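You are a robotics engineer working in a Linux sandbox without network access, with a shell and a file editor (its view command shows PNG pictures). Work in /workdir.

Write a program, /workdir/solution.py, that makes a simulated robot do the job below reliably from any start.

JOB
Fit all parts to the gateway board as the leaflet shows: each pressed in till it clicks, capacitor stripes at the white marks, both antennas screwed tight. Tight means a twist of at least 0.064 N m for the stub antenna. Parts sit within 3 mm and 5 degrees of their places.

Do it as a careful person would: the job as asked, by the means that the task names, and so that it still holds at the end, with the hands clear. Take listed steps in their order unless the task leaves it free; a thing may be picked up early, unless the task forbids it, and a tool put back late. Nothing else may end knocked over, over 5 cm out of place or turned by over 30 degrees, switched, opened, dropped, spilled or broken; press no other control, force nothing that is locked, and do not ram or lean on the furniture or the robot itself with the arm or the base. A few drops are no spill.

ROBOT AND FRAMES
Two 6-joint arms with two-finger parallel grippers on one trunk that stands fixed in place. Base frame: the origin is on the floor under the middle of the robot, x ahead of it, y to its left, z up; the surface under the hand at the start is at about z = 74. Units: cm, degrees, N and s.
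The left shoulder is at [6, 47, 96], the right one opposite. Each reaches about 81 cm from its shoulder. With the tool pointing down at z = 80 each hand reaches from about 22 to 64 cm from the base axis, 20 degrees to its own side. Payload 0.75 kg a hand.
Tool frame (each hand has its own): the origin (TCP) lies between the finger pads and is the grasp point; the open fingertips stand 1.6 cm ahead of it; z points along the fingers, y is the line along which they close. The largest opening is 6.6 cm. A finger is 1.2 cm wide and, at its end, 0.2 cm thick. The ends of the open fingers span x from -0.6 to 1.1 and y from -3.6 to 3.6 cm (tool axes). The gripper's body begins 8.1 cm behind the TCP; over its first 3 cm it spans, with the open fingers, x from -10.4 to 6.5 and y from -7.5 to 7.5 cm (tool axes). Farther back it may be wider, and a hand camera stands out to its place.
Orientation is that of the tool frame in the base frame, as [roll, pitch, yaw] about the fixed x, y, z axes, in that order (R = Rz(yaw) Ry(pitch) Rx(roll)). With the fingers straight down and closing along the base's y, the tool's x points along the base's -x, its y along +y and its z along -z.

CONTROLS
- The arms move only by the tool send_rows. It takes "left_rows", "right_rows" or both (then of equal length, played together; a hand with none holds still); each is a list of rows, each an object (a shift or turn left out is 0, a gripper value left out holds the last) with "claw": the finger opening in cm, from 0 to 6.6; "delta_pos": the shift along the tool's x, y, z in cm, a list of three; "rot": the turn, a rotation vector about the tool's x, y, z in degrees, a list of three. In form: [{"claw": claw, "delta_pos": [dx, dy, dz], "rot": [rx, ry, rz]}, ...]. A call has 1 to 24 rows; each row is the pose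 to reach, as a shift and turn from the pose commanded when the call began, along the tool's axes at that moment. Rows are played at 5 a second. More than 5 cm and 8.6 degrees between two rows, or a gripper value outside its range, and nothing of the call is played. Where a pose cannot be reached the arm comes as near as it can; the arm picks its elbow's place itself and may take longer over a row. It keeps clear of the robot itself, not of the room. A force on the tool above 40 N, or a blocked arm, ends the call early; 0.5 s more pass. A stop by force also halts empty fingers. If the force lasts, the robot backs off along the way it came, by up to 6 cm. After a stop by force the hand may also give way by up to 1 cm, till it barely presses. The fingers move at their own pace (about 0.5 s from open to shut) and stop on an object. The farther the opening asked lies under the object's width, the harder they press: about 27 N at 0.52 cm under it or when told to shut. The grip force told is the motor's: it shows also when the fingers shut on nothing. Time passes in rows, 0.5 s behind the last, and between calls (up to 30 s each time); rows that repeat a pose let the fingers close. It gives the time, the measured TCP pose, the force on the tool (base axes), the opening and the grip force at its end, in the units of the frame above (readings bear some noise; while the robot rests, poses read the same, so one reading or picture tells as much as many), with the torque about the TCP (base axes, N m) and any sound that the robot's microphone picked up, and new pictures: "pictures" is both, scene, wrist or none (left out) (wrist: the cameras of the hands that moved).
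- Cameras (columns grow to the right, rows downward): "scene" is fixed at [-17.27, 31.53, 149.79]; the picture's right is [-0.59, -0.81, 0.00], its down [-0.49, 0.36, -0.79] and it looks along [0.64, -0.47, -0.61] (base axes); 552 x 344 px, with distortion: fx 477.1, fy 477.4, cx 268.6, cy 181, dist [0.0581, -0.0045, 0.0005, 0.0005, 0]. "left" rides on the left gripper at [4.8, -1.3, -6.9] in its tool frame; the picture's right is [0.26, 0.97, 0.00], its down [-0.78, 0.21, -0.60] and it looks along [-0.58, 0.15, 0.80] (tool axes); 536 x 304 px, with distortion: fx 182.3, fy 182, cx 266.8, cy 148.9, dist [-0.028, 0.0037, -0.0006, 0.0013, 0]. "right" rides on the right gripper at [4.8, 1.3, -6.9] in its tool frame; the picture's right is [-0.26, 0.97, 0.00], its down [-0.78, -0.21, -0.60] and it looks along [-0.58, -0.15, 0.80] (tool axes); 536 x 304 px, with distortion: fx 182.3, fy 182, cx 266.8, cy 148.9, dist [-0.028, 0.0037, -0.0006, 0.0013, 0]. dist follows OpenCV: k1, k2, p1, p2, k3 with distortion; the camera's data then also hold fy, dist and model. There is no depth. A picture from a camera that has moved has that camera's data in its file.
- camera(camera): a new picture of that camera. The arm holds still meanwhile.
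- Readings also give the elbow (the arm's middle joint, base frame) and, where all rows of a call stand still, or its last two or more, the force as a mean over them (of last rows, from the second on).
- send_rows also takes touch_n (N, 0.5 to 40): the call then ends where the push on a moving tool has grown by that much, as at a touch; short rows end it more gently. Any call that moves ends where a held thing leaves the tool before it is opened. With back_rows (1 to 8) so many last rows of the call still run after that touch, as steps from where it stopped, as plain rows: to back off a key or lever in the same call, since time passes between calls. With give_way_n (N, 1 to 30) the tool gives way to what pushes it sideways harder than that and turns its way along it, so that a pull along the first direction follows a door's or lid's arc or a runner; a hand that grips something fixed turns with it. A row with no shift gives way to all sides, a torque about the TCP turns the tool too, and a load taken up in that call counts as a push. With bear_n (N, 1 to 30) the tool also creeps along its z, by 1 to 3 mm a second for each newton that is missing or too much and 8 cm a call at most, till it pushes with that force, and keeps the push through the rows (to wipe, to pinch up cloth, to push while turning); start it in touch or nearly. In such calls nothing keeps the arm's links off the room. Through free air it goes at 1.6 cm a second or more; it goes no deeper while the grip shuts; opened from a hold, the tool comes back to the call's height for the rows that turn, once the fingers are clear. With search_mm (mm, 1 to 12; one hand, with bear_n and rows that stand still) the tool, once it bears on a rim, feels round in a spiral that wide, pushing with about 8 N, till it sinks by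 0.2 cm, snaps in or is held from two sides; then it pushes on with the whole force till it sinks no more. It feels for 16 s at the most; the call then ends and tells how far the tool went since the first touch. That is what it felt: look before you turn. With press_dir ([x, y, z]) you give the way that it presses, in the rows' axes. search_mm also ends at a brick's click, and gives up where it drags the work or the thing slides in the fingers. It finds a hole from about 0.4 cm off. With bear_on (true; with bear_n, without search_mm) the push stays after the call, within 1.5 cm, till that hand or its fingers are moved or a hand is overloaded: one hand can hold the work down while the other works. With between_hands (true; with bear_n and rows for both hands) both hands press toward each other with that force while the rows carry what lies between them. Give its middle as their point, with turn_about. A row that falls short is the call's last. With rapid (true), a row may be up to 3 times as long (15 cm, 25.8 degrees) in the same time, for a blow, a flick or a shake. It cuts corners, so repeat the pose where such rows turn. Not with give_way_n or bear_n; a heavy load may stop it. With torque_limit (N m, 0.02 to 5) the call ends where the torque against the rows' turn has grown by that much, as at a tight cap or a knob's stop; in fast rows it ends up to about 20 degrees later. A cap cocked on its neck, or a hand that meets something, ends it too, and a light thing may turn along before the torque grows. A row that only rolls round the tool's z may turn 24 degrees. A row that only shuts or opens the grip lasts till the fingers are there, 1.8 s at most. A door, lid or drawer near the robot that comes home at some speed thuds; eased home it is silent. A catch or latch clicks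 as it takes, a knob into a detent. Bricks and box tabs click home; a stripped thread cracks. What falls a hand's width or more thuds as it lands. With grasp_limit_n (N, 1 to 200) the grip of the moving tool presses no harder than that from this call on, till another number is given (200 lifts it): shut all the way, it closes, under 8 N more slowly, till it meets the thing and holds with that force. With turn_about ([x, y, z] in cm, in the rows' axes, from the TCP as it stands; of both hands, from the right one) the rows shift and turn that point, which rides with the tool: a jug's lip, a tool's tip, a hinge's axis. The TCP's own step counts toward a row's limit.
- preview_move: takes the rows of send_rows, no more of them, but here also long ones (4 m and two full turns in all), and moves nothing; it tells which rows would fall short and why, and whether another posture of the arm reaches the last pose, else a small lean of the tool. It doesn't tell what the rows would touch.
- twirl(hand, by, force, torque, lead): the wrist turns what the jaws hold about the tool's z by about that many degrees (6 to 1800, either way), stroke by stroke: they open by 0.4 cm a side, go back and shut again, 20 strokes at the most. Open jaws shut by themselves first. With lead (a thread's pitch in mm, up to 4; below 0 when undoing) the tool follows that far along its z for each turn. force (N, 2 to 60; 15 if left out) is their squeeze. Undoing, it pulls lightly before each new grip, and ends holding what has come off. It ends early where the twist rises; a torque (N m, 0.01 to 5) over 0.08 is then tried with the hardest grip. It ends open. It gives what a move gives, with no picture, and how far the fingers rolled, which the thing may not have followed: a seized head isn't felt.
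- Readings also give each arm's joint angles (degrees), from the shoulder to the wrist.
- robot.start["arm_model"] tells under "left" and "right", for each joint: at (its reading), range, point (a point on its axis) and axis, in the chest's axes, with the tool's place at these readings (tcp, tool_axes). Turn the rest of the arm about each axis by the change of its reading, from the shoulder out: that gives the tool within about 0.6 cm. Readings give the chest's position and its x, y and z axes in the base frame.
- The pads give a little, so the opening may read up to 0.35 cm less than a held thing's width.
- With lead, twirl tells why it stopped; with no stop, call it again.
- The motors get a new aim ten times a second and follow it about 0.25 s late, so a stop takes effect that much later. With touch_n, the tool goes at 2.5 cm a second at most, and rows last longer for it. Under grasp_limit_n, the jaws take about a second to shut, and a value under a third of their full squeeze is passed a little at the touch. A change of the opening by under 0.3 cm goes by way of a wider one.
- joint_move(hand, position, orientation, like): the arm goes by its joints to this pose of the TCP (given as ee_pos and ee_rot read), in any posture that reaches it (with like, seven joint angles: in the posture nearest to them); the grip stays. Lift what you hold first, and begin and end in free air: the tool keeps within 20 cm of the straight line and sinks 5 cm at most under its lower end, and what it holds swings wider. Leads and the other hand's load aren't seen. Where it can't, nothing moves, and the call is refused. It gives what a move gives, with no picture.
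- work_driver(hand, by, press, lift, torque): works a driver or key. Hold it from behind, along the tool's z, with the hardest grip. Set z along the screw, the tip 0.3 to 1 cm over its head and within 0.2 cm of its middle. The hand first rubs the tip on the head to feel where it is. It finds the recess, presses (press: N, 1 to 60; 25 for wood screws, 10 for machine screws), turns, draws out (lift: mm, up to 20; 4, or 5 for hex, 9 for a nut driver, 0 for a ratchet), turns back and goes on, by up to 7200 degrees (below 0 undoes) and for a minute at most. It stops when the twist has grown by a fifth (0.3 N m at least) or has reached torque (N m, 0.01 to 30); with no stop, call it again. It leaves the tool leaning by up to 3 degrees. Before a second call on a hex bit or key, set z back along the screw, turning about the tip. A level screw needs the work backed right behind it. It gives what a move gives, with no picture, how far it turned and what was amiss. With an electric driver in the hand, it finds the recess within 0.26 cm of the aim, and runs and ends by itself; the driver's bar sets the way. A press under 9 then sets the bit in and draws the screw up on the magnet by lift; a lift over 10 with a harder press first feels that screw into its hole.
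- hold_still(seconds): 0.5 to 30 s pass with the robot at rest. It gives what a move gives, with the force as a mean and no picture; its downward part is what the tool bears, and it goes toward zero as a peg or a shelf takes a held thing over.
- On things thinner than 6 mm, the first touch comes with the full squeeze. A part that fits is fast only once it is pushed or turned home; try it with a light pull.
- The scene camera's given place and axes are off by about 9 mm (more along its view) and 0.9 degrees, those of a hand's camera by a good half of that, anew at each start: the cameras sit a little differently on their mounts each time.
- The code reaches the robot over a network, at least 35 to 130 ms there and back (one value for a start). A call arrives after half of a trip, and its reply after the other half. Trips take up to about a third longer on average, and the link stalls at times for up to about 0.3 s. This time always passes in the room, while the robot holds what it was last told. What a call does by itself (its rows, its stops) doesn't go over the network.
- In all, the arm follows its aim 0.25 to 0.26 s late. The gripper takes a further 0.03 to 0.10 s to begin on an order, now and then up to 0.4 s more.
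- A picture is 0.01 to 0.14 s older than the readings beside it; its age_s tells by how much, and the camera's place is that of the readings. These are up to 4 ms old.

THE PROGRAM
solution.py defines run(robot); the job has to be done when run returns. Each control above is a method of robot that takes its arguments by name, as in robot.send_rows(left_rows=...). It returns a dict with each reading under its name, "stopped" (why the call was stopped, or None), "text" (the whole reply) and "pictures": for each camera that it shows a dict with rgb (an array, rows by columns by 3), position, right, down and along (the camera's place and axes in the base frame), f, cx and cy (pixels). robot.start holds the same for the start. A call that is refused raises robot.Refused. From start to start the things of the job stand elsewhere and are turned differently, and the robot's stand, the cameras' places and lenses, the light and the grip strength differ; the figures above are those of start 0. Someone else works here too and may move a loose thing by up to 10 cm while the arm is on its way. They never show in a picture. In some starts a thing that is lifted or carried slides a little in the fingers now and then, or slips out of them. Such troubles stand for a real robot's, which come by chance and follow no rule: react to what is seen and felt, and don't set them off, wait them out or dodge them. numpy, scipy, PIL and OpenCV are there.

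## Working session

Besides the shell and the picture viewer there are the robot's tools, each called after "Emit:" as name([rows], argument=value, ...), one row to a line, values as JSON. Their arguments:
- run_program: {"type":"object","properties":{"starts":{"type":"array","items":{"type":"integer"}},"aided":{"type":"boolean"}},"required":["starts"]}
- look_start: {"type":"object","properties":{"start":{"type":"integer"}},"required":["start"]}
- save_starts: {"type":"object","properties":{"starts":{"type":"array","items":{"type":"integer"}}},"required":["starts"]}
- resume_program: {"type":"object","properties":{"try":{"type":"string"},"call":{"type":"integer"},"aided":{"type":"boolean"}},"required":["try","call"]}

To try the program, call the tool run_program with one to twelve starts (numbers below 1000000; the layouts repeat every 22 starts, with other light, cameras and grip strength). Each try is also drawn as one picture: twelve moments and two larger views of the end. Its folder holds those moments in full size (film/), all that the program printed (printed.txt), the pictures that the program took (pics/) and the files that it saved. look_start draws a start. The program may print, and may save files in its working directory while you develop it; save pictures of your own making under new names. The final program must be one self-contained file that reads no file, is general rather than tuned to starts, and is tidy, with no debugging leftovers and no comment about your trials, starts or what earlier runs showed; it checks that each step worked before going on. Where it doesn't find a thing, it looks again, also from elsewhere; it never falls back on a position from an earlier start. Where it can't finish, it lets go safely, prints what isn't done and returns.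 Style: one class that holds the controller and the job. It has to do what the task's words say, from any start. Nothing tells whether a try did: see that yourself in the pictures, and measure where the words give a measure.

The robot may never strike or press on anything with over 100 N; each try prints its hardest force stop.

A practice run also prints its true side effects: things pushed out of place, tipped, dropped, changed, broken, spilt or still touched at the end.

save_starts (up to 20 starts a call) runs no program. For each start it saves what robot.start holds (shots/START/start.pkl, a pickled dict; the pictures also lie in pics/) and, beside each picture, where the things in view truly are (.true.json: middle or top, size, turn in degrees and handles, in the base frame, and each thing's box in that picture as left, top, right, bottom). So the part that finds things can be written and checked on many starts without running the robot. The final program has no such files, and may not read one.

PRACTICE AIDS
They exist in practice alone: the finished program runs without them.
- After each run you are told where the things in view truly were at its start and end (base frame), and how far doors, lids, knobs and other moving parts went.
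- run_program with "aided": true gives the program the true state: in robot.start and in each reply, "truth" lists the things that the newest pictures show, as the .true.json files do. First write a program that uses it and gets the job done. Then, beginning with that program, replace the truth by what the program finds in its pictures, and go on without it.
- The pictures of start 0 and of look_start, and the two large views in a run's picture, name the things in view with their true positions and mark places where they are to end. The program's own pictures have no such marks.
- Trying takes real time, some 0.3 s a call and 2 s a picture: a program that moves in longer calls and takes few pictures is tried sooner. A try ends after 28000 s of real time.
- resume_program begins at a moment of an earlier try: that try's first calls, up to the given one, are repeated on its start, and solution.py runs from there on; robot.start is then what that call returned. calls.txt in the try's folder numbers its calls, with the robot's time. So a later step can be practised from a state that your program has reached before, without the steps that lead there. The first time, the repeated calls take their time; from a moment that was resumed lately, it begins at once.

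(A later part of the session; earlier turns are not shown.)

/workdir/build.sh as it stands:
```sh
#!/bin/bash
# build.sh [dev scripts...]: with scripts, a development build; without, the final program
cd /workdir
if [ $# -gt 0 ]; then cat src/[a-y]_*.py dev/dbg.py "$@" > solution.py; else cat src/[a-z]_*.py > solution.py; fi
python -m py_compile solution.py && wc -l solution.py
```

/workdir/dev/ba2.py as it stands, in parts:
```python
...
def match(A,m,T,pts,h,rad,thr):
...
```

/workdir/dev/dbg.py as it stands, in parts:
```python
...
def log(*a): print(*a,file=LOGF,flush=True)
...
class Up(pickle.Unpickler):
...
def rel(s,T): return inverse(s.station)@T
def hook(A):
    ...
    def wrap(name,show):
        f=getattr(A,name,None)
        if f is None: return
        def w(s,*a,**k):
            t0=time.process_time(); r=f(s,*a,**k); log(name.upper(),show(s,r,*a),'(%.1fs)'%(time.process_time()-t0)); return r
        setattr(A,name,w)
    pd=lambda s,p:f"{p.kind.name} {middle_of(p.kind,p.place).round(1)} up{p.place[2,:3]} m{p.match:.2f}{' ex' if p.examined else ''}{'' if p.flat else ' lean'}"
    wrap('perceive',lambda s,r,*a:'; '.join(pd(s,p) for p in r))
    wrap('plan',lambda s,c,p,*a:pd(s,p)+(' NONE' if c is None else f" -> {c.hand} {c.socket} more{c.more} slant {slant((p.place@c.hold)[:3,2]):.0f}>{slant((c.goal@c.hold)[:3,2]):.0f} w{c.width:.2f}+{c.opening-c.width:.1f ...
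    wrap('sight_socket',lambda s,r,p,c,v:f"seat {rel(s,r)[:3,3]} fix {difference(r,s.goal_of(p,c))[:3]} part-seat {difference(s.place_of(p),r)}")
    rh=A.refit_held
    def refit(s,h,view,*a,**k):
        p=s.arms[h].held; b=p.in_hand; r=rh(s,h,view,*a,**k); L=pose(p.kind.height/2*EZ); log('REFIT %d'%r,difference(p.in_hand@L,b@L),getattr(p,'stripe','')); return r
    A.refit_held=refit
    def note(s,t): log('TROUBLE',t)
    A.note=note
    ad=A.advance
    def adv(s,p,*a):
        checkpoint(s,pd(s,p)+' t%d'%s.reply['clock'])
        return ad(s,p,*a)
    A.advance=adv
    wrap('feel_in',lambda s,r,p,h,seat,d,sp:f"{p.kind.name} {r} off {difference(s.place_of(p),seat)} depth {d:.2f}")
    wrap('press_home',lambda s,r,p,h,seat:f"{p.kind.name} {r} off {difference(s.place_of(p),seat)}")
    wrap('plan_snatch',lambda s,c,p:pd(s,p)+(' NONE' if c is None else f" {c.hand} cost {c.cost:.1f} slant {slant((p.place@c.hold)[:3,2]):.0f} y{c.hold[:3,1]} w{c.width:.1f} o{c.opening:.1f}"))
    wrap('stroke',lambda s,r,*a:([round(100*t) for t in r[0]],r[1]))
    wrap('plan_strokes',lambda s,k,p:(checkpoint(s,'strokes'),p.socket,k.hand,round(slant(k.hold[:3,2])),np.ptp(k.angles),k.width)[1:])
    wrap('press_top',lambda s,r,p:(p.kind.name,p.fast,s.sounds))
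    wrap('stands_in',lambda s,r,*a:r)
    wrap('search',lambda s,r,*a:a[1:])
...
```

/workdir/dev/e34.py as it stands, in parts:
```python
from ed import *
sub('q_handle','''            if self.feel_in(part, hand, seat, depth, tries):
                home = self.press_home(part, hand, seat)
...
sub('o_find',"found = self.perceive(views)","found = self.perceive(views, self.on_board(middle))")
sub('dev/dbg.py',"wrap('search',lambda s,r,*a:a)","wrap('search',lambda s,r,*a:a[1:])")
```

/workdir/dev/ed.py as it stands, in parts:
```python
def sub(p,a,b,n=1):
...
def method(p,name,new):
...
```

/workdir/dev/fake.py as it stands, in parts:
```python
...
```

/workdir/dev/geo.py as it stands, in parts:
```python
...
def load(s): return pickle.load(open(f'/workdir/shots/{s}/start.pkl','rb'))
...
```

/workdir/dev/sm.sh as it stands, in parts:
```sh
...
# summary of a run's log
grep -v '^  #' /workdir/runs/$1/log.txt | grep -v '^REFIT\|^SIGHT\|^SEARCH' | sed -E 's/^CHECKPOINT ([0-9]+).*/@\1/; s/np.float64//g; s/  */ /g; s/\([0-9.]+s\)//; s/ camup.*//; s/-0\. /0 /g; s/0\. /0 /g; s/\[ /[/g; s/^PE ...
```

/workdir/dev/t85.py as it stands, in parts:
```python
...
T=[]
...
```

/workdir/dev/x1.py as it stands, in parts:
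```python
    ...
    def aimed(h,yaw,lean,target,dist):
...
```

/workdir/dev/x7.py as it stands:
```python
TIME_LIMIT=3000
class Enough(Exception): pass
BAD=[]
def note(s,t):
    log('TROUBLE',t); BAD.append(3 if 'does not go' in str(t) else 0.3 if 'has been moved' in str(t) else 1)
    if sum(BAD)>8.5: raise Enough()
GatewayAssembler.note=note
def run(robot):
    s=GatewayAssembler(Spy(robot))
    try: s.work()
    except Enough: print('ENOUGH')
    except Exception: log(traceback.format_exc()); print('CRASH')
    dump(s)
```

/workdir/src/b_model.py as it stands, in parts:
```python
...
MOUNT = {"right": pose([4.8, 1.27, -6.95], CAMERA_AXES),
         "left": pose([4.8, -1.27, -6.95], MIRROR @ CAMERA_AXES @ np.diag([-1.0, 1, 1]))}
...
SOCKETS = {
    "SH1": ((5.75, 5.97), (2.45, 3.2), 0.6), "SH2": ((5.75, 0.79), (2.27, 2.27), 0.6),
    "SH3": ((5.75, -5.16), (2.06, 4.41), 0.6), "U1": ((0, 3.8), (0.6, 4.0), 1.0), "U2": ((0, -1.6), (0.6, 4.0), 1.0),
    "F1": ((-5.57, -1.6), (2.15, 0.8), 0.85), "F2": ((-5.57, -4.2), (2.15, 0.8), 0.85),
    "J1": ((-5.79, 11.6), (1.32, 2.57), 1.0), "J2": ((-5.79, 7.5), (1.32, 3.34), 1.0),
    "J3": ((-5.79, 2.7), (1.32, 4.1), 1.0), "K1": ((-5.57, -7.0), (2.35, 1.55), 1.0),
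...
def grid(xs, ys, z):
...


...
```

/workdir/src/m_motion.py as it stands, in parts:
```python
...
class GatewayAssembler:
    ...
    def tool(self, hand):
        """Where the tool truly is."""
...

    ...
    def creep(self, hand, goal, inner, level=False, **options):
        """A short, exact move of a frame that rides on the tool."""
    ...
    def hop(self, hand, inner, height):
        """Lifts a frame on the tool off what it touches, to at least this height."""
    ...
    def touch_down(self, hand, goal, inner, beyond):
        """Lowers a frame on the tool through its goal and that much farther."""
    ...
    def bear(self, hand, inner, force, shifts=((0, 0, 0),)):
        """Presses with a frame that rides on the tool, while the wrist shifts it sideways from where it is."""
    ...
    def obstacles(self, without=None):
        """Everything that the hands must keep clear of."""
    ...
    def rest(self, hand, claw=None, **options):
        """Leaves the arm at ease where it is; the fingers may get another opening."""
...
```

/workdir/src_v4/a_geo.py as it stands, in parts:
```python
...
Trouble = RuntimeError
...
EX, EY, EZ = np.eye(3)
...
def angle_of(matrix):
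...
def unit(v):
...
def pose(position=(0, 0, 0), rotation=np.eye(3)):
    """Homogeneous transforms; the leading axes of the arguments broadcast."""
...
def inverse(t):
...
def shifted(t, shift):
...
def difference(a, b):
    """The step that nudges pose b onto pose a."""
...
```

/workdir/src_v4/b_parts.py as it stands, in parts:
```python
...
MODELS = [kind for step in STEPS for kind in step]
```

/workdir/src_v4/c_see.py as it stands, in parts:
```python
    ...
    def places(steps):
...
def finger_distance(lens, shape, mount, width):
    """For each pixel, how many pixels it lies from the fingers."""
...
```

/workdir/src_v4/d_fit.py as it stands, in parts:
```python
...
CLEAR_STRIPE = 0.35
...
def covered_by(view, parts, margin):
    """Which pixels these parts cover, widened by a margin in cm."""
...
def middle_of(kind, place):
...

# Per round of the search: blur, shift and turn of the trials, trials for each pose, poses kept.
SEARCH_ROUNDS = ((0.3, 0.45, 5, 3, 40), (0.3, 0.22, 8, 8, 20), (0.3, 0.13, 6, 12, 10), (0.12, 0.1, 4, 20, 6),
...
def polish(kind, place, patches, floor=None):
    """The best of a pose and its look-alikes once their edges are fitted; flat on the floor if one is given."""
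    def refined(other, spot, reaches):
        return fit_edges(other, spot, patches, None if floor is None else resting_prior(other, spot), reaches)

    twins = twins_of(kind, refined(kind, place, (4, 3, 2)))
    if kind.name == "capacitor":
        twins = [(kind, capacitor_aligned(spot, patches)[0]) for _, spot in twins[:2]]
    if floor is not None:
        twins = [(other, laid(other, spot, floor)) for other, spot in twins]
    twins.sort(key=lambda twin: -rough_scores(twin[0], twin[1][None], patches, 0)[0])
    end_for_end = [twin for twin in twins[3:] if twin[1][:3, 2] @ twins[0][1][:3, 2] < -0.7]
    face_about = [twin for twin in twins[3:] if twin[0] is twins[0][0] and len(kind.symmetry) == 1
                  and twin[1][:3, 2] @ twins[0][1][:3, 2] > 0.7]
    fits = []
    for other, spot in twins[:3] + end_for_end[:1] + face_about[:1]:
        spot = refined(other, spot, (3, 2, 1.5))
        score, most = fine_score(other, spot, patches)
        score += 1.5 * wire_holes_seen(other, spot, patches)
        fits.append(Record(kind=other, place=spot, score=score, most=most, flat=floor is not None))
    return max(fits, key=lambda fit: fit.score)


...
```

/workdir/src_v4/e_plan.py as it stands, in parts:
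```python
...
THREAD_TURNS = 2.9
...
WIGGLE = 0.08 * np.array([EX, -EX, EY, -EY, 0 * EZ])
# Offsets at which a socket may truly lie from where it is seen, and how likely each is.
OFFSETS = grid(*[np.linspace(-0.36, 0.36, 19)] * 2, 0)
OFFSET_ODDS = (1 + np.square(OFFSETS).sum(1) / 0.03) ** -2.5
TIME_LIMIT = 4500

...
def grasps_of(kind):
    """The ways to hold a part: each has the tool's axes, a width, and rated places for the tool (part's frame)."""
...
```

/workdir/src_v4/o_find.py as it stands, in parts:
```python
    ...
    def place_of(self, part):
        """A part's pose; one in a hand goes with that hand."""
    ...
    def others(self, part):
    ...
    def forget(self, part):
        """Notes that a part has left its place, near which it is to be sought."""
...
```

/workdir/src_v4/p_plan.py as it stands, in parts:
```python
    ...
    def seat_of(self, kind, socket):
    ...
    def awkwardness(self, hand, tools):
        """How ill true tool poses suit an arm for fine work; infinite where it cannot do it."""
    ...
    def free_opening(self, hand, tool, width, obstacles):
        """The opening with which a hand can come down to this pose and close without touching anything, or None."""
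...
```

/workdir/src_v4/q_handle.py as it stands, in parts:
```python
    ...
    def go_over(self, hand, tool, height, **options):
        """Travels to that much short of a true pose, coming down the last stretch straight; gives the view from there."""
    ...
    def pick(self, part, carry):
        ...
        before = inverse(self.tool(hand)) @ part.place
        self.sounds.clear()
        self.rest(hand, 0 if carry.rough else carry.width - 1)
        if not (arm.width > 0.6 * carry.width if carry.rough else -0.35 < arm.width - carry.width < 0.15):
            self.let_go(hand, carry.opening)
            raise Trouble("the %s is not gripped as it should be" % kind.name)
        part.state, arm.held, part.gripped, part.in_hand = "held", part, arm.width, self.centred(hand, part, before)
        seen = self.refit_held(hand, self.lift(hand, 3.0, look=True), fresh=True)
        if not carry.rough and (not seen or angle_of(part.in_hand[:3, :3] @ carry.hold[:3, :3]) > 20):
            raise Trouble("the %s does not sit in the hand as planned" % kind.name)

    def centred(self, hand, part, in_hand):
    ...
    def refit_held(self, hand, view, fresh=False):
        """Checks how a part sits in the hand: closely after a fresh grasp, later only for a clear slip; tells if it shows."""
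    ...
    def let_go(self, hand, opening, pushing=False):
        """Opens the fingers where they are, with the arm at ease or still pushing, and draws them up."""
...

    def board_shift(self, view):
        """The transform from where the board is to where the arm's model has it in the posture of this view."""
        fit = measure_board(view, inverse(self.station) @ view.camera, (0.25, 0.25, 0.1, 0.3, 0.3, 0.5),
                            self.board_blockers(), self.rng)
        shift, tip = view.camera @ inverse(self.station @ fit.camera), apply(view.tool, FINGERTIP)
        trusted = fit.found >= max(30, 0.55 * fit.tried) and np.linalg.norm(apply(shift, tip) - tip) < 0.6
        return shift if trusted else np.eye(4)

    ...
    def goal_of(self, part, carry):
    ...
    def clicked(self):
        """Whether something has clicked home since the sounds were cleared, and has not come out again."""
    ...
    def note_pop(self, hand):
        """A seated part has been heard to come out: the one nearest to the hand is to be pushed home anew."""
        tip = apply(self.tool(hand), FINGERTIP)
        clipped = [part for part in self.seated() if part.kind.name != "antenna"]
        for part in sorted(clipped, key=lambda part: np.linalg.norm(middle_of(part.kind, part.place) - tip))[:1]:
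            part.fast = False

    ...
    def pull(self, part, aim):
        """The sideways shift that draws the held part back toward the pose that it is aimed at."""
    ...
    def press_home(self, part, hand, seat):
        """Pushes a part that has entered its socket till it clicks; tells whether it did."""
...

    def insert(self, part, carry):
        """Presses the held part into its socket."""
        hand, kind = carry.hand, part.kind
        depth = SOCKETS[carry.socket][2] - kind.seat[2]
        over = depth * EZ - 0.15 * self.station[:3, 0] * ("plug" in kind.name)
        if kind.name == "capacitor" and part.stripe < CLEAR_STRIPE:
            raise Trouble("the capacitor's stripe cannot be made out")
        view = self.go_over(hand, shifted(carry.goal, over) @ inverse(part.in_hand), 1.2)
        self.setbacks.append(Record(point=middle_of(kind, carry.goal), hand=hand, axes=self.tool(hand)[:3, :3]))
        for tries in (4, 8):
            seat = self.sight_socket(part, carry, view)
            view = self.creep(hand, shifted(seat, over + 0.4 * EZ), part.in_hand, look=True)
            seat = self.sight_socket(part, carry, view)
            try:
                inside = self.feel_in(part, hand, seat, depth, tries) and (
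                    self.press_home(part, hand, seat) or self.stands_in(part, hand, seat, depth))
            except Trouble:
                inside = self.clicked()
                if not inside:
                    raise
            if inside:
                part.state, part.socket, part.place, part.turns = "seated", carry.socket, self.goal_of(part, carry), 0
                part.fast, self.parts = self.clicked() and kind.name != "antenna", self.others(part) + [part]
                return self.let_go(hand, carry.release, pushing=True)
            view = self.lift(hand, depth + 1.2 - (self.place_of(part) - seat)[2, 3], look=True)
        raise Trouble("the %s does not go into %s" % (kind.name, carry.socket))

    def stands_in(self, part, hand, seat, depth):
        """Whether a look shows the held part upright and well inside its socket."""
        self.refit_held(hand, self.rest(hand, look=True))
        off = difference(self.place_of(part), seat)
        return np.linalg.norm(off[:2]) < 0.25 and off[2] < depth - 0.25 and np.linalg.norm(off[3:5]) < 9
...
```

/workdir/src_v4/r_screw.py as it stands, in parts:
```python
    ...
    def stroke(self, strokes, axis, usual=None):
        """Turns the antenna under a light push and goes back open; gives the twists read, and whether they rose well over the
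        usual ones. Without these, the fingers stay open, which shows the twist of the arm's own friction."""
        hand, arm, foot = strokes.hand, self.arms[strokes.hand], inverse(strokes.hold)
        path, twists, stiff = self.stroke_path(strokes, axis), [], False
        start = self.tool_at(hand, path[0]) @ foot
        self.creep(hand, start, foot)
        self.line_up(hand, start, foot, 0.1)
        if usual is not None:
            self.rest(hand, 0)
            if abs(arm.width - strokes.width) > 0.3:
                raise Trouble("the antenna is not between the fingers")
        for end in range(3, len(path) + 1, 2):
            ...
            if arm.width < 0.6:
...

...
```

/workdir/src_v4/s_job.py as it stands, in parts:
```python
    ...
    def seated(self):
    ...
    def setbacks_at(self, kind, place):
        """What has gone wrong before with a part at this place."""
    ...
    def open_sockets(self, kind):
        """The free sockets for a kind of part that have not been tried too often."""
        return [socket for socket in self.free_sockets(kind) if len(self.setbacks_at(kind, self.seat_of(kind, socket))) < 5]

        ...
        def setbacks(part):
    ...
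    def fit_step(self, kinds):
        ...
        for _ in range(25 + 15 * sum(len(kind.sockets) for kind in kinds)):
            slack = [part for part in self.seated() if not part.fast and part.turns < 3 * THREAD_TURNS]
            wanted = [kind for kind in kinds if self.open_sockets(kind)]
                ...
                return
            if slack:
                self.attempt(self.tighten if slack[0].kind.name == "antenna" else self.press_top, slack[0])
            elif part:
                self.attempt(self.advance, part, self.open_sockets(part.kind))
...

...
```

```bash
cd /workdir/dev; cat > t107.py <<'E'
import re,glob
import numpy as np
for run in sorted(glob.glob('/workdir/runs/026_*')):
    out=[]; prev=None
    for l in open(run+'/log.txt'):
        m=re.match(r'PLAN (.*?) \[.* -> (\w+) (\w+) more0 slant (\d+)>(\d+).*camup (\S+)>(\S+)',l)
        if m: cur=f"{m[2][0]}{m[3]} s{m[5]} c{m[7]}"; k=0
        m=re.match(r'SIGHT_SOCKET seat \[(.*?)\] fix \[(.*?)\]',l)
        if m:
            f=np.array(m[2].split(),float); k+=1
            if k==2 and (np.linalg.norm(f)>.13 or not f.any() or np.linalg.norm(f-prev)>.1): out.append(f"{cur} {prev} {f}")
            prev=f
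    print(run[-12:],*out,sep='\n   ')
E
python t107.py | sed 's/  */ /g'; sed -n '/^def measure_board/,/^def /p' ../src/c_see.py
```

```text
s/026_start1
 rK3 s40 c0.6 [-0.09 0.06 0.03] [-0.12 0.06 -0.05]
 rM1 s50 c-0.8 [-0.05 -0.11 0.01] [-0.05 -0.02 0.08]
 rM1 s50 c-0.8 [-0.18 -0.04 0.03] [ 0.06 -0.02 -0.01]
 rANT1 s0 c0.0 [0. 0. 0.] [0. 0. 0.]
/026_start10
 rK2 s0 c0.0 [-0.01 0.03 0.02] [0. 0. 0.]
 rM2 s50 c-0.8 [ 0.09 -0.02 0.02] [0. 0. 0.]
 rM2 s50 c-0.8 [ 0.03 -0.03 0.02] [0. 0. 0.]
/026_start11
 rU1 s20 c-0.3 [-0.04 0.17 -0.11] [-0.02 0.17 -0.04]
 rJ3 s0 c0.0 [ 0.04 -0.02 -0.07] [ 0.05 -0.02 -0.14]
 rK3 s0 c0.0 [-0.09 -0.09 0.09] [-0.11 -0.05 0.05]
 rM1 s50 c-0.8 [-0.09 0.03 -0.1 ] [0. 0. 0.]
 rM2 s50 c-0.8 [-0.14 0.04 -0.09] [0. 0. 0.]
 lANT1 s30 c0.5 [0.03 0.03 0.06] [0.12 0.04 0.04]
 rANT2 s0 c0.0 [ 0.03 0.3 -0.18] [ 0.02 0.26 -0.11]
s/026_start3
s/026_start4
 rSH2 s10 c-0.2 [-0.02 0.22 0.05] [-0.01 0.19 0.03]
 rF1 s50 c-0.8 [-0.01 -0. -0.03] [0. 0. 0.]
 rM1 s50 c-0.8 [-0.05 0.02 0.03] [0. 0. 0.]
 rM2 s50 c-0.8 [-0.02 -0.03 -0.02] [0. 0. 0.]
 rANT2 s0 c0.0 [ 0.08 -0. 0.12] [ 0.1 -0. 0.13]
s/026_start6
s/026_start7
 rF1 s50 c-0.8 [0. 0. 0.] [0. 0. 0.]
 rF2 s50 c-0.8 [0. 0. 0.] [0. 0. 0.]
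 rM2 s50 c-0.8 [0. 0. 0.] [0. 0. 0.]
 rM1 s50 c-0.8 [-0. 0.11 0.01] [0. 0. 0.]
 rANT2 s15 c0.3 [-0.04 -0.03 -0. ] [0. 0. 0.]
s/026_start8
 rSH1 s0 c0.0 [-0.01 0.01 -0.02] [0. 0. 0.]
 rU1 s0 c0.0 [-0.05 -0.11 -0.06] [-0.05 -0.12 -0.05]
 rJ3 s10 c-0.2 [-0.1 -0. 0.03] [-0.13 -0.02 -0.01]
 rK3 s0 c0.0 [ 0. -0.06 0.14] [ 0.01 -0.04 0.15]
 rANT1 s0 c0.0 [0. 0. 0.] [0. 0. 0.]
def measure_board(view, start, spread, blockers, rng):
    """The camera's pose in the station's frame, from the board's rim and the frames printed on it."""
    green, pink = greenness(view.rgb), pinkness(view.rgb)
    white = cv2.GaussianBlur(np.log(view.rgb.sum(2) + 60), (0, 0), 0.5)

    def visible(camera, lines, bodies, margin):
        back = inverse(camera)
        local = apply(back, lines[0])
        pixels, normals = line_normals(view.lens, local, lines[1] @ back[:3, :3].T)
        keep = in_picture(green, pixels, 5) & (local[:, 2] > 2)
        keep &= sample(view.finger_distance, pixels) > margin + 1
        points, pixels, normals = lines[0][keep], pixels[keep], normals[keep]
        for side in (-1, 1):
            rays = sight_lines(view.lens, np.r_[pixels + 2 * side * normals, [[0, 0]]])[:-1] @ camera[:3, :3].T
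            keep = np.isinf(nearest_entry(bodies, camera[:3, 3], rays))
            points, pixels, normals = points[keep], pixels[keep], normals[keep]
        return points, pixels, normals

    def rim(image, lines, reach):
        def find(camera):
            points, pixels, normals = visible(camera, lines, blockers, reach / 2)
            errors, rise = find_steps(image, pixels, normals, reach)
            return points, normals, errors, rise > 0.25
        return find

    def frames(reach):
        def find(camera):
            points, pixels, normals = visible(camera, PRINT_POINTS, blockers, 2)
            offsets = np.arange(-reach, reach + 0.01, 0.5)
            middle, left, right = (across(white, pixels, normals, offsets + k) for k in (0, -1.7, 1.7))
            errors, ridge = peak(middle - (left + right) / 2 - 0.3 * np.abs(left - right), offsets)
            return points, normals, errors, ridge > 0.03
        return find

    camera, stages = start, [(frames(2.5), 0.5), (frames(2), 0.3), (frames(1.5), 0.25)]
    if spread[0] > 0.2:
        rims = [(green, RIM_POINTS), (pink, tray_rims(start[:3, 3]))]
        shapes = [(points, -directions, np.where(view.finger_distance > 0, image, 0.5).astype(np.float32))
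                  for image, (points, directions) in rims]
        camera = search_camera(view.lens, start, spread, shapes, (10, 3) if spread[0] > 0.5 else (3,), rng)
        stages = [(joined(*(rim(*r, reach) for r in rims)), reach / 6) for reach in (6, 3)] + [
            (joined(frames(reach), rim(*rims[1], 2.5)), sigma) for reach, sigma in ((3, 0.7), (2, 0.4), (1.5, 0.3))]
    return fit_camera(view.lens, camera, start, spread, stages)


def finger_distance(lens, shape, mount, width):
```

```bash
cd /workdir/dev; python t85.py 025_start0:828-828 025_start0:846-846 026_start10:556-556 026_start10:574-574 026_start10:490-490 026_start10:506-506
```

```text
(no output)
```

View /workdir/v/a.png

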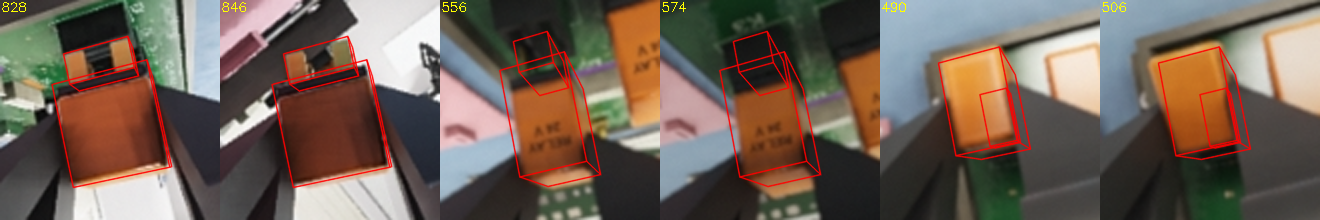

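```bash
cd /workdir/dev; cat > t108.py <<'E'
from fake import *
def sameness(part, before, now, blur,eps):
    def slopes(view):
        soft = cv2.GaussianBlur(np.log(view.rgb + 12), (0, 0), blur)
        both = np.dstack([cv2.Sobel(soft, cv2.CV_32F, 1 - k, k) for k in (0, 1)])[mask]
        return both / np.sqrt(np.square(both).sum(1, keepdims=True) + eps ** 2)
    mask = covered_by(before, [Record(kind=part.kind, place=before.tool @ part.in_hand)], 0.08) & (before.finger_distance > FD)
    a, b = slopes(before), slopes(now)
    return (a * b).sum() / np.sqrt((a * a).sum() * (b * b).sum() + 1e-6)
FD=1.5
def V(d):
    v=Record(**d,rgb=cv2.imdecode(d['png'],1).astype(np.float32)); v.finger_distance=finger_distance(v.lens,v.rgb.shape,v.mount,round(v.width,1)); return v
D=pickle.load(open('held0.pkl','rb'))+pickle.load(open('held1.pkl','rb'))
K={k.name:k for k in MODELS}; Q=[]
for run,name,seq in D:
    i=[k for k,v in enumerate(seq) if v['tag'].startswith('creep/insert')]
    if not i: continue
    i=i[0]; ref=V(seq[i]); p=Record(kind=K[name],in_hand=seq[i].get('after',seq[i]['in_hand'])); tl=lambda d:d['truth'].get('tilt',0) if d['truth'] else -1
    for j in [i-1]+list(range(i+1,min(len(seq),i+3))):
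        if 'insert' not in seq[j]['tag'] or run=='025_start0' and seq[i]['n']>800: continue
        w=V(seq[j]); s=np.array([sameness(p,ref,w,*a) for a in((.8,.3),(.8,.15),(1.2,.2),(1.2,.4))])
        if j<i or run[:3]=='025' and name in('heat sink','capacitor'): Q.append((name+' after'*(j>i),s))
        elif j>i or s[0]<.6: print(run[2:],name[:8],seq[i]['n'],seq[j]['n'],seq[j]['tag'][:8],tl(seq[i]),tl(seq[j]),s.round(2))
for name in dict(Q):
    a=np.array([q[1] for q in Q if q[0]==name]); print(name,len(a),a.min(0).round(2),np.median(a,0).round(2))
E
python t108.py
```

```text
5_start0 medium c 145 160 rest/sta 1 4 [0.77 0.76 0.8  0.82]
5_start0 medium c 145 161 lift/ins 1 4 [0.78 0.76 0.8  0.82]
5_start0 relay 761 775 rest/sta 1 1 [0.8  0.77 0.83 0.84]
5_start0 relay 761 776 lift/ins 1 1 [0.73 0.7  0.77 0.77]
5_start2 5-way pl 311 324 rest/sta 1 1 [0.9  0.9  0.93 0.93]
6_start1 relay 378 409 lift/ins 1 2 [0.72 0.68 0.74 0.76]
6_start1 relay 378 410 creep/in 1 1 [0.91 0.88 0.94 0.95]
6_start1 orange r 779 792 rest/sta 2 4 [0.5  0.47 0.5  0.53]
6_start1 orange r 876 909 rest/sta 3 10 [0.29 0.31 0.34 0.34]
6_start1 antenna 1133 1158 rest/sta -1 -1 [0.42 0.43 0.48 0.45]
6_start10 relay 490 506 rest/sta 1 21 [0.34 0.33 0.38 0.39]
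6_start10 relay 556 573 rest/sta 1 7 [0.54 0.53 0.58 0.58]
6_start10 relay 556 574 lift/ins 1 7 [0.61 0.59 0.64 0.65]
6_start10 capacito 671 701 lift/ins 2 2 [0.91 0.89 0.92 0.93]
6_start10 capacito 671 702 creep/in 2 2 [0.93 0.92 0.95 0.95]
6_start10 purple r 751 764 rest/sta 5 14 [-0.02 -0.02 -0.01 -0.01]
6_start10 purple r 751 765 lift/ins 5 14 [0.27 0.25 0.32 0.33]
6_start10 orange r 982 1012 rest/sta 1 26 [0.47 0.47 0.52 0.52]
6_start10 orange r 982 1013 lift/ins 1 26 [0.42 0.44 0.49 0.48]
6_start11 antenna 884 901 rest/sta -1 -1 [0.53 0.51 0.62 0.65]
6_start4 small ca 115 127 rest/sta 1 4 [0.51 0.52 0.61 0.61]
6_start4 relay 498 528 lift/ins 8 7 [0.76 0.77 0.81 0.81]
6_start4 relay 498 529 creep/in 8 8 [0.89 0.88 0.93 0.94]
small can 12 [0.74 0.76 0.77 0.75] [0.84 0.84 0.86 0.85]
long can 12 [0.52 0.58 0.55 0.47] [0.91 0.92 0.93 0.92]
medium can 12 [0.76 0.74 0.77 0.78] [0.91 0.9  0.93 0.93]
heat sink 32 [0.74 0.7  0.79 0.81] [0.82 0.79 0.86 0.88]
blue fuse 11 [0.65 0.66 0.66 0.64] [0.76 0.76 0.8  0.8 ]
red fuse 9 [0.67 0.67 0.7  0.69] [0.76 0.75 0.78 0.78]
5-way plug 10 [0.71 0.69 0.73 0.72] [0.86 0.85 0.88 0.87]
3-way plug 10 [0.71 0.72 0.72 0.7 ] [0.84 0.83 0.87 0.88]
4-way plug 10 [0.45 0.44 0.45 0.45] [0.89 0.89 0.92 0.93]
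relay 33 [0.62 0.62 0.66 0.64] [0.81 0.79 0.83 0.83]
capacitor 25 [0.81 0.78 0.84 0.84] [0.91 0.91 0.92 0.93]
capacitor after 19 [0.68 0.67 0.76 0.77] [0.89 0.88 0.91 0.92]
heat sink after 18 [0.55 0.52 0.61 0.64] [0.66 0.63 0.72 0.75]
orange radio card 10 [0.35 0.34 0.4  0.42] [0.72 0.71 0.73 0.74]
purple radio card 8 [0.69 0.68 0.69 0.7 ] [0.75 0.74 0.76 0.77]
antenna 12 [0.7  0.7  0.74 0.73] [0.86 0.85 0.9  0.9 ]
```

```bash
cd /workdir/dev; cat > t109.py <<'E'
from lib import *
O=grid(*[np.linspace(-0.44, 0.44, 23)] * 2, 0)
for a,c,pk,w in ((.173,.173,.8,.016),(.3,.2,.9,.018),(.35,.22,.92,.02),(.4,.25,.92,.02)):
    odds=(1+(O[:,0]/a)**2+(O[:,1]/c)**2)**-2.5; ca=lambda m:pk*np.exp(-np.square(m[...,:2]).sum(-1)/w); out=[]; tot=odds.sum()
    for i in range(11):
        s=O[(ca(O[:,None]-O)@odds).argmax()]; odds=odds*(1-ca(O-s)); out.append('(%d,%d)'%(round(100*s[0]),round(100*s[1])))
    print(*out)
E
python t109.py; cat ed.py
```

```text
(0,0) (0,0) (0,0) (-8,-8) (12,8) (-8,12) (12,-12) (-20,0) (-4,-20) (4,20) (20,0)
(0,0) (-12,0) (16,0) (0,-12) (0,12) (-24,0) (24,0) (-20,-16) (-20,16) (16,16) (16,-16)
(0,0) (-12,0) (16,0) (-24,0) (8,12) (4,-16) (28,-4) (-16,16) (-20,-16) (28,16) (20,-20)
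(0,0) (16,0) (-16,0) (0,-16) (0,16) (28,0) (-28,0) (20,20) (-20,-20) (-20,20) (20,-20)
def sub(p,a,b,n=1):
    p='/workdir/'+(p if '/' in p else 'src/'+p+'.py'); s=open(p).read(); assert a in s,(p,a[:80]); open(p,'w').write(s.replace(a,b) if n==0 else s.replace(a,b,n))
def method(p,name,new):
    import re
    p='/workdir/src/'+p+'.py'; s=open(p).read(); m=re.search(r'^( *)def '+name+r'\(',s,re.M); ind=m.group(1)
    e=re.search(r'\n\n+(?= {0,%d}\S)'%len(ind),s[m.start():]); end=m.start()+e.start() if e else len(s.rstrip('\n'))
    open(p,'w').write(s[:m.start()]+new.strip('\n')+s[end:] if new.strip() else s[:m.start()]+s[end:].lstrip('\n'))
```

```bash
cd /workdir/dev; cat > e1.py <<'E'
from ed import *
sub('e_plan','''# Offsets at which a socket may truly lie from where it is seen, and how likely each is.
OFFSETS = grid(*[np.linspace(-0.36, 0.36, 19)] * 2, 0)
OFFSET_ODDS = (1 + np.square(OFFSETS).sum(1) / 0.03) ** -2.5
''','''# Offsets at which a socket may truly lie from where a part is aimed.
OFFSETS = grid(*[np.linspace(-0.44, 0.44, 23)] * 2, 0)
''')
method('e_plan','catches','''
def offset_odds(tool):
    """How likely each offset is; a part can swing between the fingers, but not toward them."""
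    along = OFFSETS @ tool[:3, 1]
    return (1 + (np.square(OFFSETS).sum(1) - along ** 2) / 0.12 + along ** 2 / 0.05) ** -2.5


def catches(misses):
    """How likely a part finds its socket if it is set down this far off."""
    return 0.9 * np.exp(-np.square(misses[..., :2]).sum(-1) / 0.018)
''')
sub('d_fit','''# Per round of the search:''','''def sits_still(part, before, now):
    """Whether a held part shows the same edges, at the same pixels, in two views of its hand's camera."""
    def slopes(view):
        soft = cv2.GaussianBlur(np.log(view.rgb + 12), (0, 0), 0.8)
        both = np.dstack([cv2.Sobel(soft, cv2.CV_32F, 1 - k, k) for k in (0, 1)])[mask]
        return both / np.sqrt(np.square(both).sum(1, keepdims=True) + 0.09)

    mask = covered_by(before, [Record(kind=part.kind, place=before.tool @ part.in_hand)], 0.08) & (before.finger_distance > 1.5)
    a, b = slopes(before), slopes(now)
    return (a * b).sum() >= 0.56 * np.sqrt((a * a).sum() * (b * b).sum())


# Per round of the search:''')
sub('q_handle','def board_shift(self, view):','def board_shift(self, view, otherwise=np.eye(4)):')
sub('q_handle','return shift if trusted else np.eye(4)','return shift if trusted else otherwise')
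method('q_handle','sight_socket','''
    def sight_socket(self, part, carry, over):
        """Brings the held part close over its socket; gives the seat as the arm's model has it there, and the view."""
        hand, goal = carry.hand, self.goal_of(part, carry)
        view = self.go_over(hand, shifted(goal, over) @ inverse(part.in_hand), 1.2)
        self.refit_held(hand, view)
        shift = self.board_shift(view)
        view = self.creep(hand, shifted(shift @ goal, over + 0.4 * EZ), part.in_hand, look=True)
        self.refit_held(hand, view)
        return self.board_shift(view, shift) @ goal, view
''')
method('q_handle','feel_in','''
    def feel_in(self, part, hand, mouth, seat, depth):
        """Sets the held part down at a spot and pushes harder while it sinks; gives its offsets from the seat on the way,
        and whether it went in."""
        self.touch_down(hand, mouth, part.in_hand, 0.35)
        offs = [(self.place_of(part) - seat)[:3, 3]]
        for force in (3, 6) if part.kind.name == "antenna" else (4, 9, 14, 20):
            self.bear(hand, part.in_hand, -force * EZ, self.pull(part, mouth) + WIGGLE[-1 if force < 5 else 0:])
            offs.append((self.place_of(part) - seat)[:3, 3])
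            astray = min(np.linalg.norm((part.place - aim)[:2, 3]) for aim in (mouth, seat)) > 0.2
            if self.clicked() or offs[-1][2] < depth - 0.3 and not astray:
                return np.array(offs), True
            if force > 9 and (astray or offs[-1][2] > offs[1][2] - 0.12):
                break
        return np.array(offs), False
''')
method('q_handle','insert','''
    def insert(self, part, carry):
        """Presses the held part into its socket, trying the spots where its mouth most likely is."""
        hand, kind = carry.hand, part.kind
        level = depth = SOCKETS[carry.socket][2] - kind.seat[2]
        if kind.name == "capacitor" and part.stripe < CLEAR_STRIPE:
            raise Trouble("the capacitor's stripe cannot be made out")
        earlier = len(self.setbacks_at(kind, carry.goal))
        self.setbacks.append(Record(point=middle_of(kind, carry.goal), hand=hand, axes=(carry.goal @ carry.hold)[:3, :3]))
        seat, view = self.sight_socket(part, carry, depth * EZ - 0.15 * self.station[:3, 0] * ("plug" in kind.name))
        odds = offset_odds(self.tool(hand))
        for _ in range(min(6 + 2 * earlier, 12)):
            mouth = shifted(seat, OFFSETS[(catches(OFFSETS[:, None] - OFFSETS) @ odds).argmax()] + level * EZ)
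            try:
                offs, entered = self.feel_in(part, hand, mouth, seat, depth)
                inside = entered and (self.press_home(part, hand, seat) or self.stands_in(part, hand, seat, depth, view, earlier > 1))
            except Trouble:
                inside = self.clicked()
                if not inside:
                    raise
            if inside:
                part.state, part.socket, part.place, part.turns = "seated", carry.socket, self.goal_of(part, carry), 0
                part.fast, self.parts = self.clicked() and kind.name != "antenna", self.others(part) + [part]
                return self.let_go(hand, carry.release, pushing=True)
            odds = odds * (1 - catches(OFFSETS - offs[:, None]).max(0))
            level = np.clip(offs[0, 2], depth, depth + 0.3)
            self.hop(hand, part.in_hand, max(self.place_of(part)[2, 3], seat[2, 3] + level) + 0.15)
            if not sits_still(part, view, self.rest(hand, look=True)):
                raise Trouble("the %s has shifted in the fingers" % kind.name)
        raise Trouble("the %s does not go into %s" % (kind.name, carry.socket))
''')
method('q_handle','stands_in','''
    def stands_in(self, part, hand, seat, depth, before, lenient):
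        """Whether a look shows the held part upright and well inside its socket; a tall one must not have shifted."""
        view = self.rest(hand, look=True)
        steady = lenient or part.kind.height < 3 or sits_still(part, before, view)
        if steady and part.kind.name != "antenna":
            self.refit_held(hand, view)
            off = difference(self.place_of(part), seat)
            return np.linalg.norm(off[:2]) < 0.25 and off[2] < depth - 0.25 and np.linalg.norm(off[3:5]) < 9
        return False
''')
sub('p_plan','''        if kind.name == "capacitor":
            top_in_sight = unit((usual @ MOUNT["right"])[:, :3, 3] - kind.height * EZ)[:, 2] > 0.55
            costs[:, seated[:, None] & ~top_in_sight] = np.inf
''','''        low_sight = unit((usual @ MOUNT["right"])[:, :3, 3] - kind.height * EZ)[:, 2] < 0.55
        costs[:, seated[:, None] & low_sight] += np.inf if kind.name == "capacitor" else 3
''')
sub('s_job','self.seat_of(kind, socket))) < 5]','self.seat_of(kind, socket))) < 7]')
sub('dev/dbg.py',"""wrap('sight_socket',lambda s,r,p,c,v:f"seat {rel(s,r)[:3,3]} fix {difference(r,s.goal_of(p,c))[:3]} part-seat {difference(s.place_of(p),r)}")""","""wrap('sight_socket',lambda s,r,p,c,v:f"seat {rel(s,r[0])[:3,3]} fix {difference(r[0],s.goal_of(p,c))[:3]} part-seat {difference(s.place_of(p),r[0])}")""")
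sub('dev/dbg.py',"""lambda s,r,p,h,seat,d,sp:f"{p.kind.name} {r} off""","""lambda s,r,p,h,m,seat,d:f"{p.kind.name} {r[1]} off""")
E
python e1.py; cat > t110.py <<'E'
from lib import *
for k in MODELS:
    g=grasps_of(k); usual = pose([x.places[x.cost.argmin()] for x in g if len(x.cost)], [x.axes for x in g if len(x.cost)])
    e=unit((usual @ MOUNT["right"])[:, :3, 3] - k.height * EZ)[:, 2]; lean=np.degrees(np.arctan2(usual[:,2,0],-usual[:,2,2]))
    m=(np.abs(lean)<58)&(np.abs(usual[:,1,1])>.99)&(usual[:,1,1]>0)
    print(k.name,[(round(a),round(b,2)) for a,b in zip(lean[m],e[m])])
E
python t110.py | sed 's/np.float64//g' | cut -c1-220
```

```text
medium can [(-50, (0.12)), (-40, (0.31)), (-30, (0.48)), (-20, (0.62)), (-10, (0.75)), (0, (0.85)), (10, (0.93)), (20, (0.97)), (30, (0.99)), (40, (0.97)), (50, (0.92))]
small can [(-50, (0.12)), (-40, (0.31)), (-30, (0.48)), (-20, (0.62)), (-10, (0.75)), (0, (0.85)), (10, (0.93)), (20, (0.97)), (30, (0.99)), (40, (0.97)), (50, (0.92))]
long can [(-50, (0.12)), (-40, (0.31)), (-30, (0.48)), (-20, (0.62)), (-10, (0.75)), (0, (0.85)), (10, (0.93)), (20, (0.97)), (30, (0.99)), (40, (0.97)), (50, (0.92))]
heat sink [(-50, (0.07)), (-40, (0.25)), (-30, (0.41)), (-20, (0.57)), (-10, (0.72)), (0, (0.83)), (10, (0.93)), (20, (0.97)), (30, (0.99)), (40, (0.97)), (50, (0.91))]
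red fuse [(-50, (0.12)), (-40, (0.3)), (-30, (0.47)), (-20, (0.61)), (-10, (0.75)), (0, (0.85)), (10, (0.93)), (20, (0.97)), (30, (0.99)), (40, (0.97)), (50, (0.92))]
blue fuse [(-50, (0.12)), (-40, (0.3)), (-30, (0.47)), (-20, (0.61)), (-10, (0.75)), (0, (0.85)), (10, (0.93)), (20, (0.97)), (30, (0.99)), (40, (0.97)), (50, (0.92))]
3-way plug [(-50, (0.1)), (-40, (0.28)), (-30, (0.44)), (-20, (0.59)), (-10, (0.73)), (0, (0.84)), (10, (0.92)), (20, (0.97)), (30, (0.99)), (40, (0.97)), (50, (0.91))]
4-way plug [(-50, (0.1)), (-40, (0.28)), (-30, (0.44)), (-20, (0.59)), (-10, (0.73)), (0, (0.84)), (10, (0.92)), (20, (0.97)), (30, (0.99)), (40, (0.97)), (50, (0.91))]
5-way plug [(-50, (0.1)), (-40, (0.28)), (-30, (0.44)), (-20, (0.59)), (-10, (0.73)), (0, (0.84)), (10, (0.92)), (20, (0.97)), (30, (0.99)), (40, (0.97)), (50, (0.91))]
relay [(-50, (0.04)), (-40, (0.21)), (-30, (0.39)), (-20, (0.54)), (-10, (0.69)), (0, (0.82)), (10, (0.91)), (20, (0.97)), (30, (0.99)), (40, (0.97)), (50, (0.91))]
capacitor [(-45, (0.1)), (-30, (0.36)), (-15, (0.62)), (0, (0.81)), (15, (0.94)), (30, (0.99)), (45, (0.93))]
orange radio card [(-50, (0.02)), (-40, (0.19)), (-30, (0.37)), (-20, (0.53)), (-10, (0.68)), (0, (0.82)), (10, (0.91)), (20, (0.97)), (30, (0.99)), (40, (0.96)), (50, (0.9))]
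purple radio card [(-50, (0.02)), (-40, (0.19)), (-30, (0.37)), (-20, (0.53)), (-10, (0.68)), (0, (0.82)), (10, (0.91)), (20, (0.97)), (30, (0.99)), (40, (0.96)), (50, (0.9))]
antenna [(-45, (-0.07)), (-30, (0.16)), (-15, (0.4)), (0, (0.69)), (15, (0.91)), (30, (0.98)), (45, (0.88))]
```

```bash
cd /workdir/dev; cat > e2.py <<'E'
from ed import *
sub('p_plan','''        low_sight = unit((usual @ MOUNT["right"])[:, :3, 3] - kind.height * EZ)[:, 2] < 0.55
        costs[:, seated[:, None] & low_sight] += np.inf if kind.name == "capacitor" else 3
''','''        camera_rise = unit((usual @ MOUNT["right"])[:, :3, 3] - kind.height * EZ)[:, 2]
        costs[:, seated] += np.where(camera_rise < 0.55, np.inf, 0) if kind.name == "capacitor" else 3 * (camera_rise < 0.38)
''')
sub('q_handle','''        if not carry.rough and (not seen or angle_of(part.in_hand[:3, :3] @ carry.hold[:3, :3]) > 20):
            raise Trouble("the %s does not sit in the hand as planned" % kind.name)
''','''        if not carry.rough and not (seen and self.still_suits(part, carry)):
            raise Trouble("the %s does not sit in the hand as planned" % kind.name)

    def still_suits(self, part, carry):
        """Whether a carry can be finished with the part held as it is."""
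        tool = carry.goal @ inverse(part.in_hand)
        if angle_of(part.in_hand[:3, :3] @ carry.hold[:3, :3]) < 15:
            return True
        carry.release = self.free_opening(carry.hand, tool, carry.width, self.obstacles())
        return carry.release is not None and self.awkwardness(carry.hand, tool[None])[0] < 8
''')
sub('q_handle','''the one nearest to the hand is to be pushed home anew."""''','''those nearest to the hand are to be pushed home anew."""''')
sub('q_handle','''part.place) - tip))[:1]:
            part.fast = False''','''part.place) - tip))[:3]:
            part.fast, part.tries = False, 0''')
sub('q_handle','''                part.state, part.socket, part.place, part.turns = "seated", carry.socket, self.goal_of(part, carry), 0
''','''                part.state, part.socket, part.place = "seated", carry.socket, self.goal_of(part, carry)
                part.turns = part.tries = 0
''')
sub('r_screw','''hand=hand,
                                          hold=hold, width=width,''','''hand=hand,
                                          part=part, hold=hold, width=width,''')
sub('r_screw','''            if abs(arm.width - strokes.width) > 0.3:
''','''            if arm.width < 0.7:
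                self.forget(strokes.part)
            if abs(arm.width - strokes.width) > 0.3:
''')
sub('s_job','part.turns < 3 * THREAD_TURNS]','part.tries < 4]')
sub('s_job','''            if slack:
''','''            if slack:
                slack[0].tries += 1
''')
E
python e2.py; cd ../runs; for r in 02[3-6]_*; do echo $r $(grep -c "^  #" $r/log.txt) $(grep "^real" $r/log.txt | cut -c1-50); done; free -m
```

```text
023_start1 143
024_start3 567
024_start4 602
024_start7 620
024_start9 548
025_start0 1478 real 3475.3194496631622 cpu 271.486836219 mem 308
025_start12 1468 real 3954.2065663337708 cpu 227.044588407 mem 289
025_start2 1951 real 5089.484087228775 cpu 233.574238116 mem 337
025_start5 2079 real 3765.801471710205 cpu 136.719296976 mem 251
026_start1 1268 real 3495.7415297031403 cpu 197.923226904 mem 279
026_start10 1084 real 3138.306678056717 cpu 237.322353038 mem 290
026_start11 1047 real 2828.8421301841736 cpu 178.038910839 mem 265
026_start3 542 real 1401.0680937767029 cpu 177.839194558 mem 254
026_start4 1131 real 3297.31839799881 cpu 185.593429529 mem 289
026_start6 929 real 2779.510526895523 cpu 160.131688896 mem 257
026_start7 983 real 3056.6159126758575 cpu 179.902090328 mem 275
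026_start8 918 real 2785.9284093379974 cpu 158.231151061 mem 388
               total        used        free      shared  buff/cache   available
Mem:            3984         354        3276          13         593        3630
Swap:              0           0           0
```

```bash
cd /workdir; python - <<'E'
import sys; sys.path.insert(0,'dev')
from ed import *
sub('dev/x7.py',"3 if 'does not go' in str(t)","2 if 'does not go' in str(t)")
sub('dev/x7.py',"8.5","11.5")
sub('dev/x7.py',"3000","3200")
E
./build.sh dev/x7.py; python -m pyflakes solution.py 2>/dev/null | head; cp -r src src_v5; (for i in $(seq 1 160); do echo $(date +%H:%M) $(free -m | awk '/Mem/{print $3}'); sleep 30; done > /tmp/mem.log 2>&1 &)
```

```text
2730 solution.py
```

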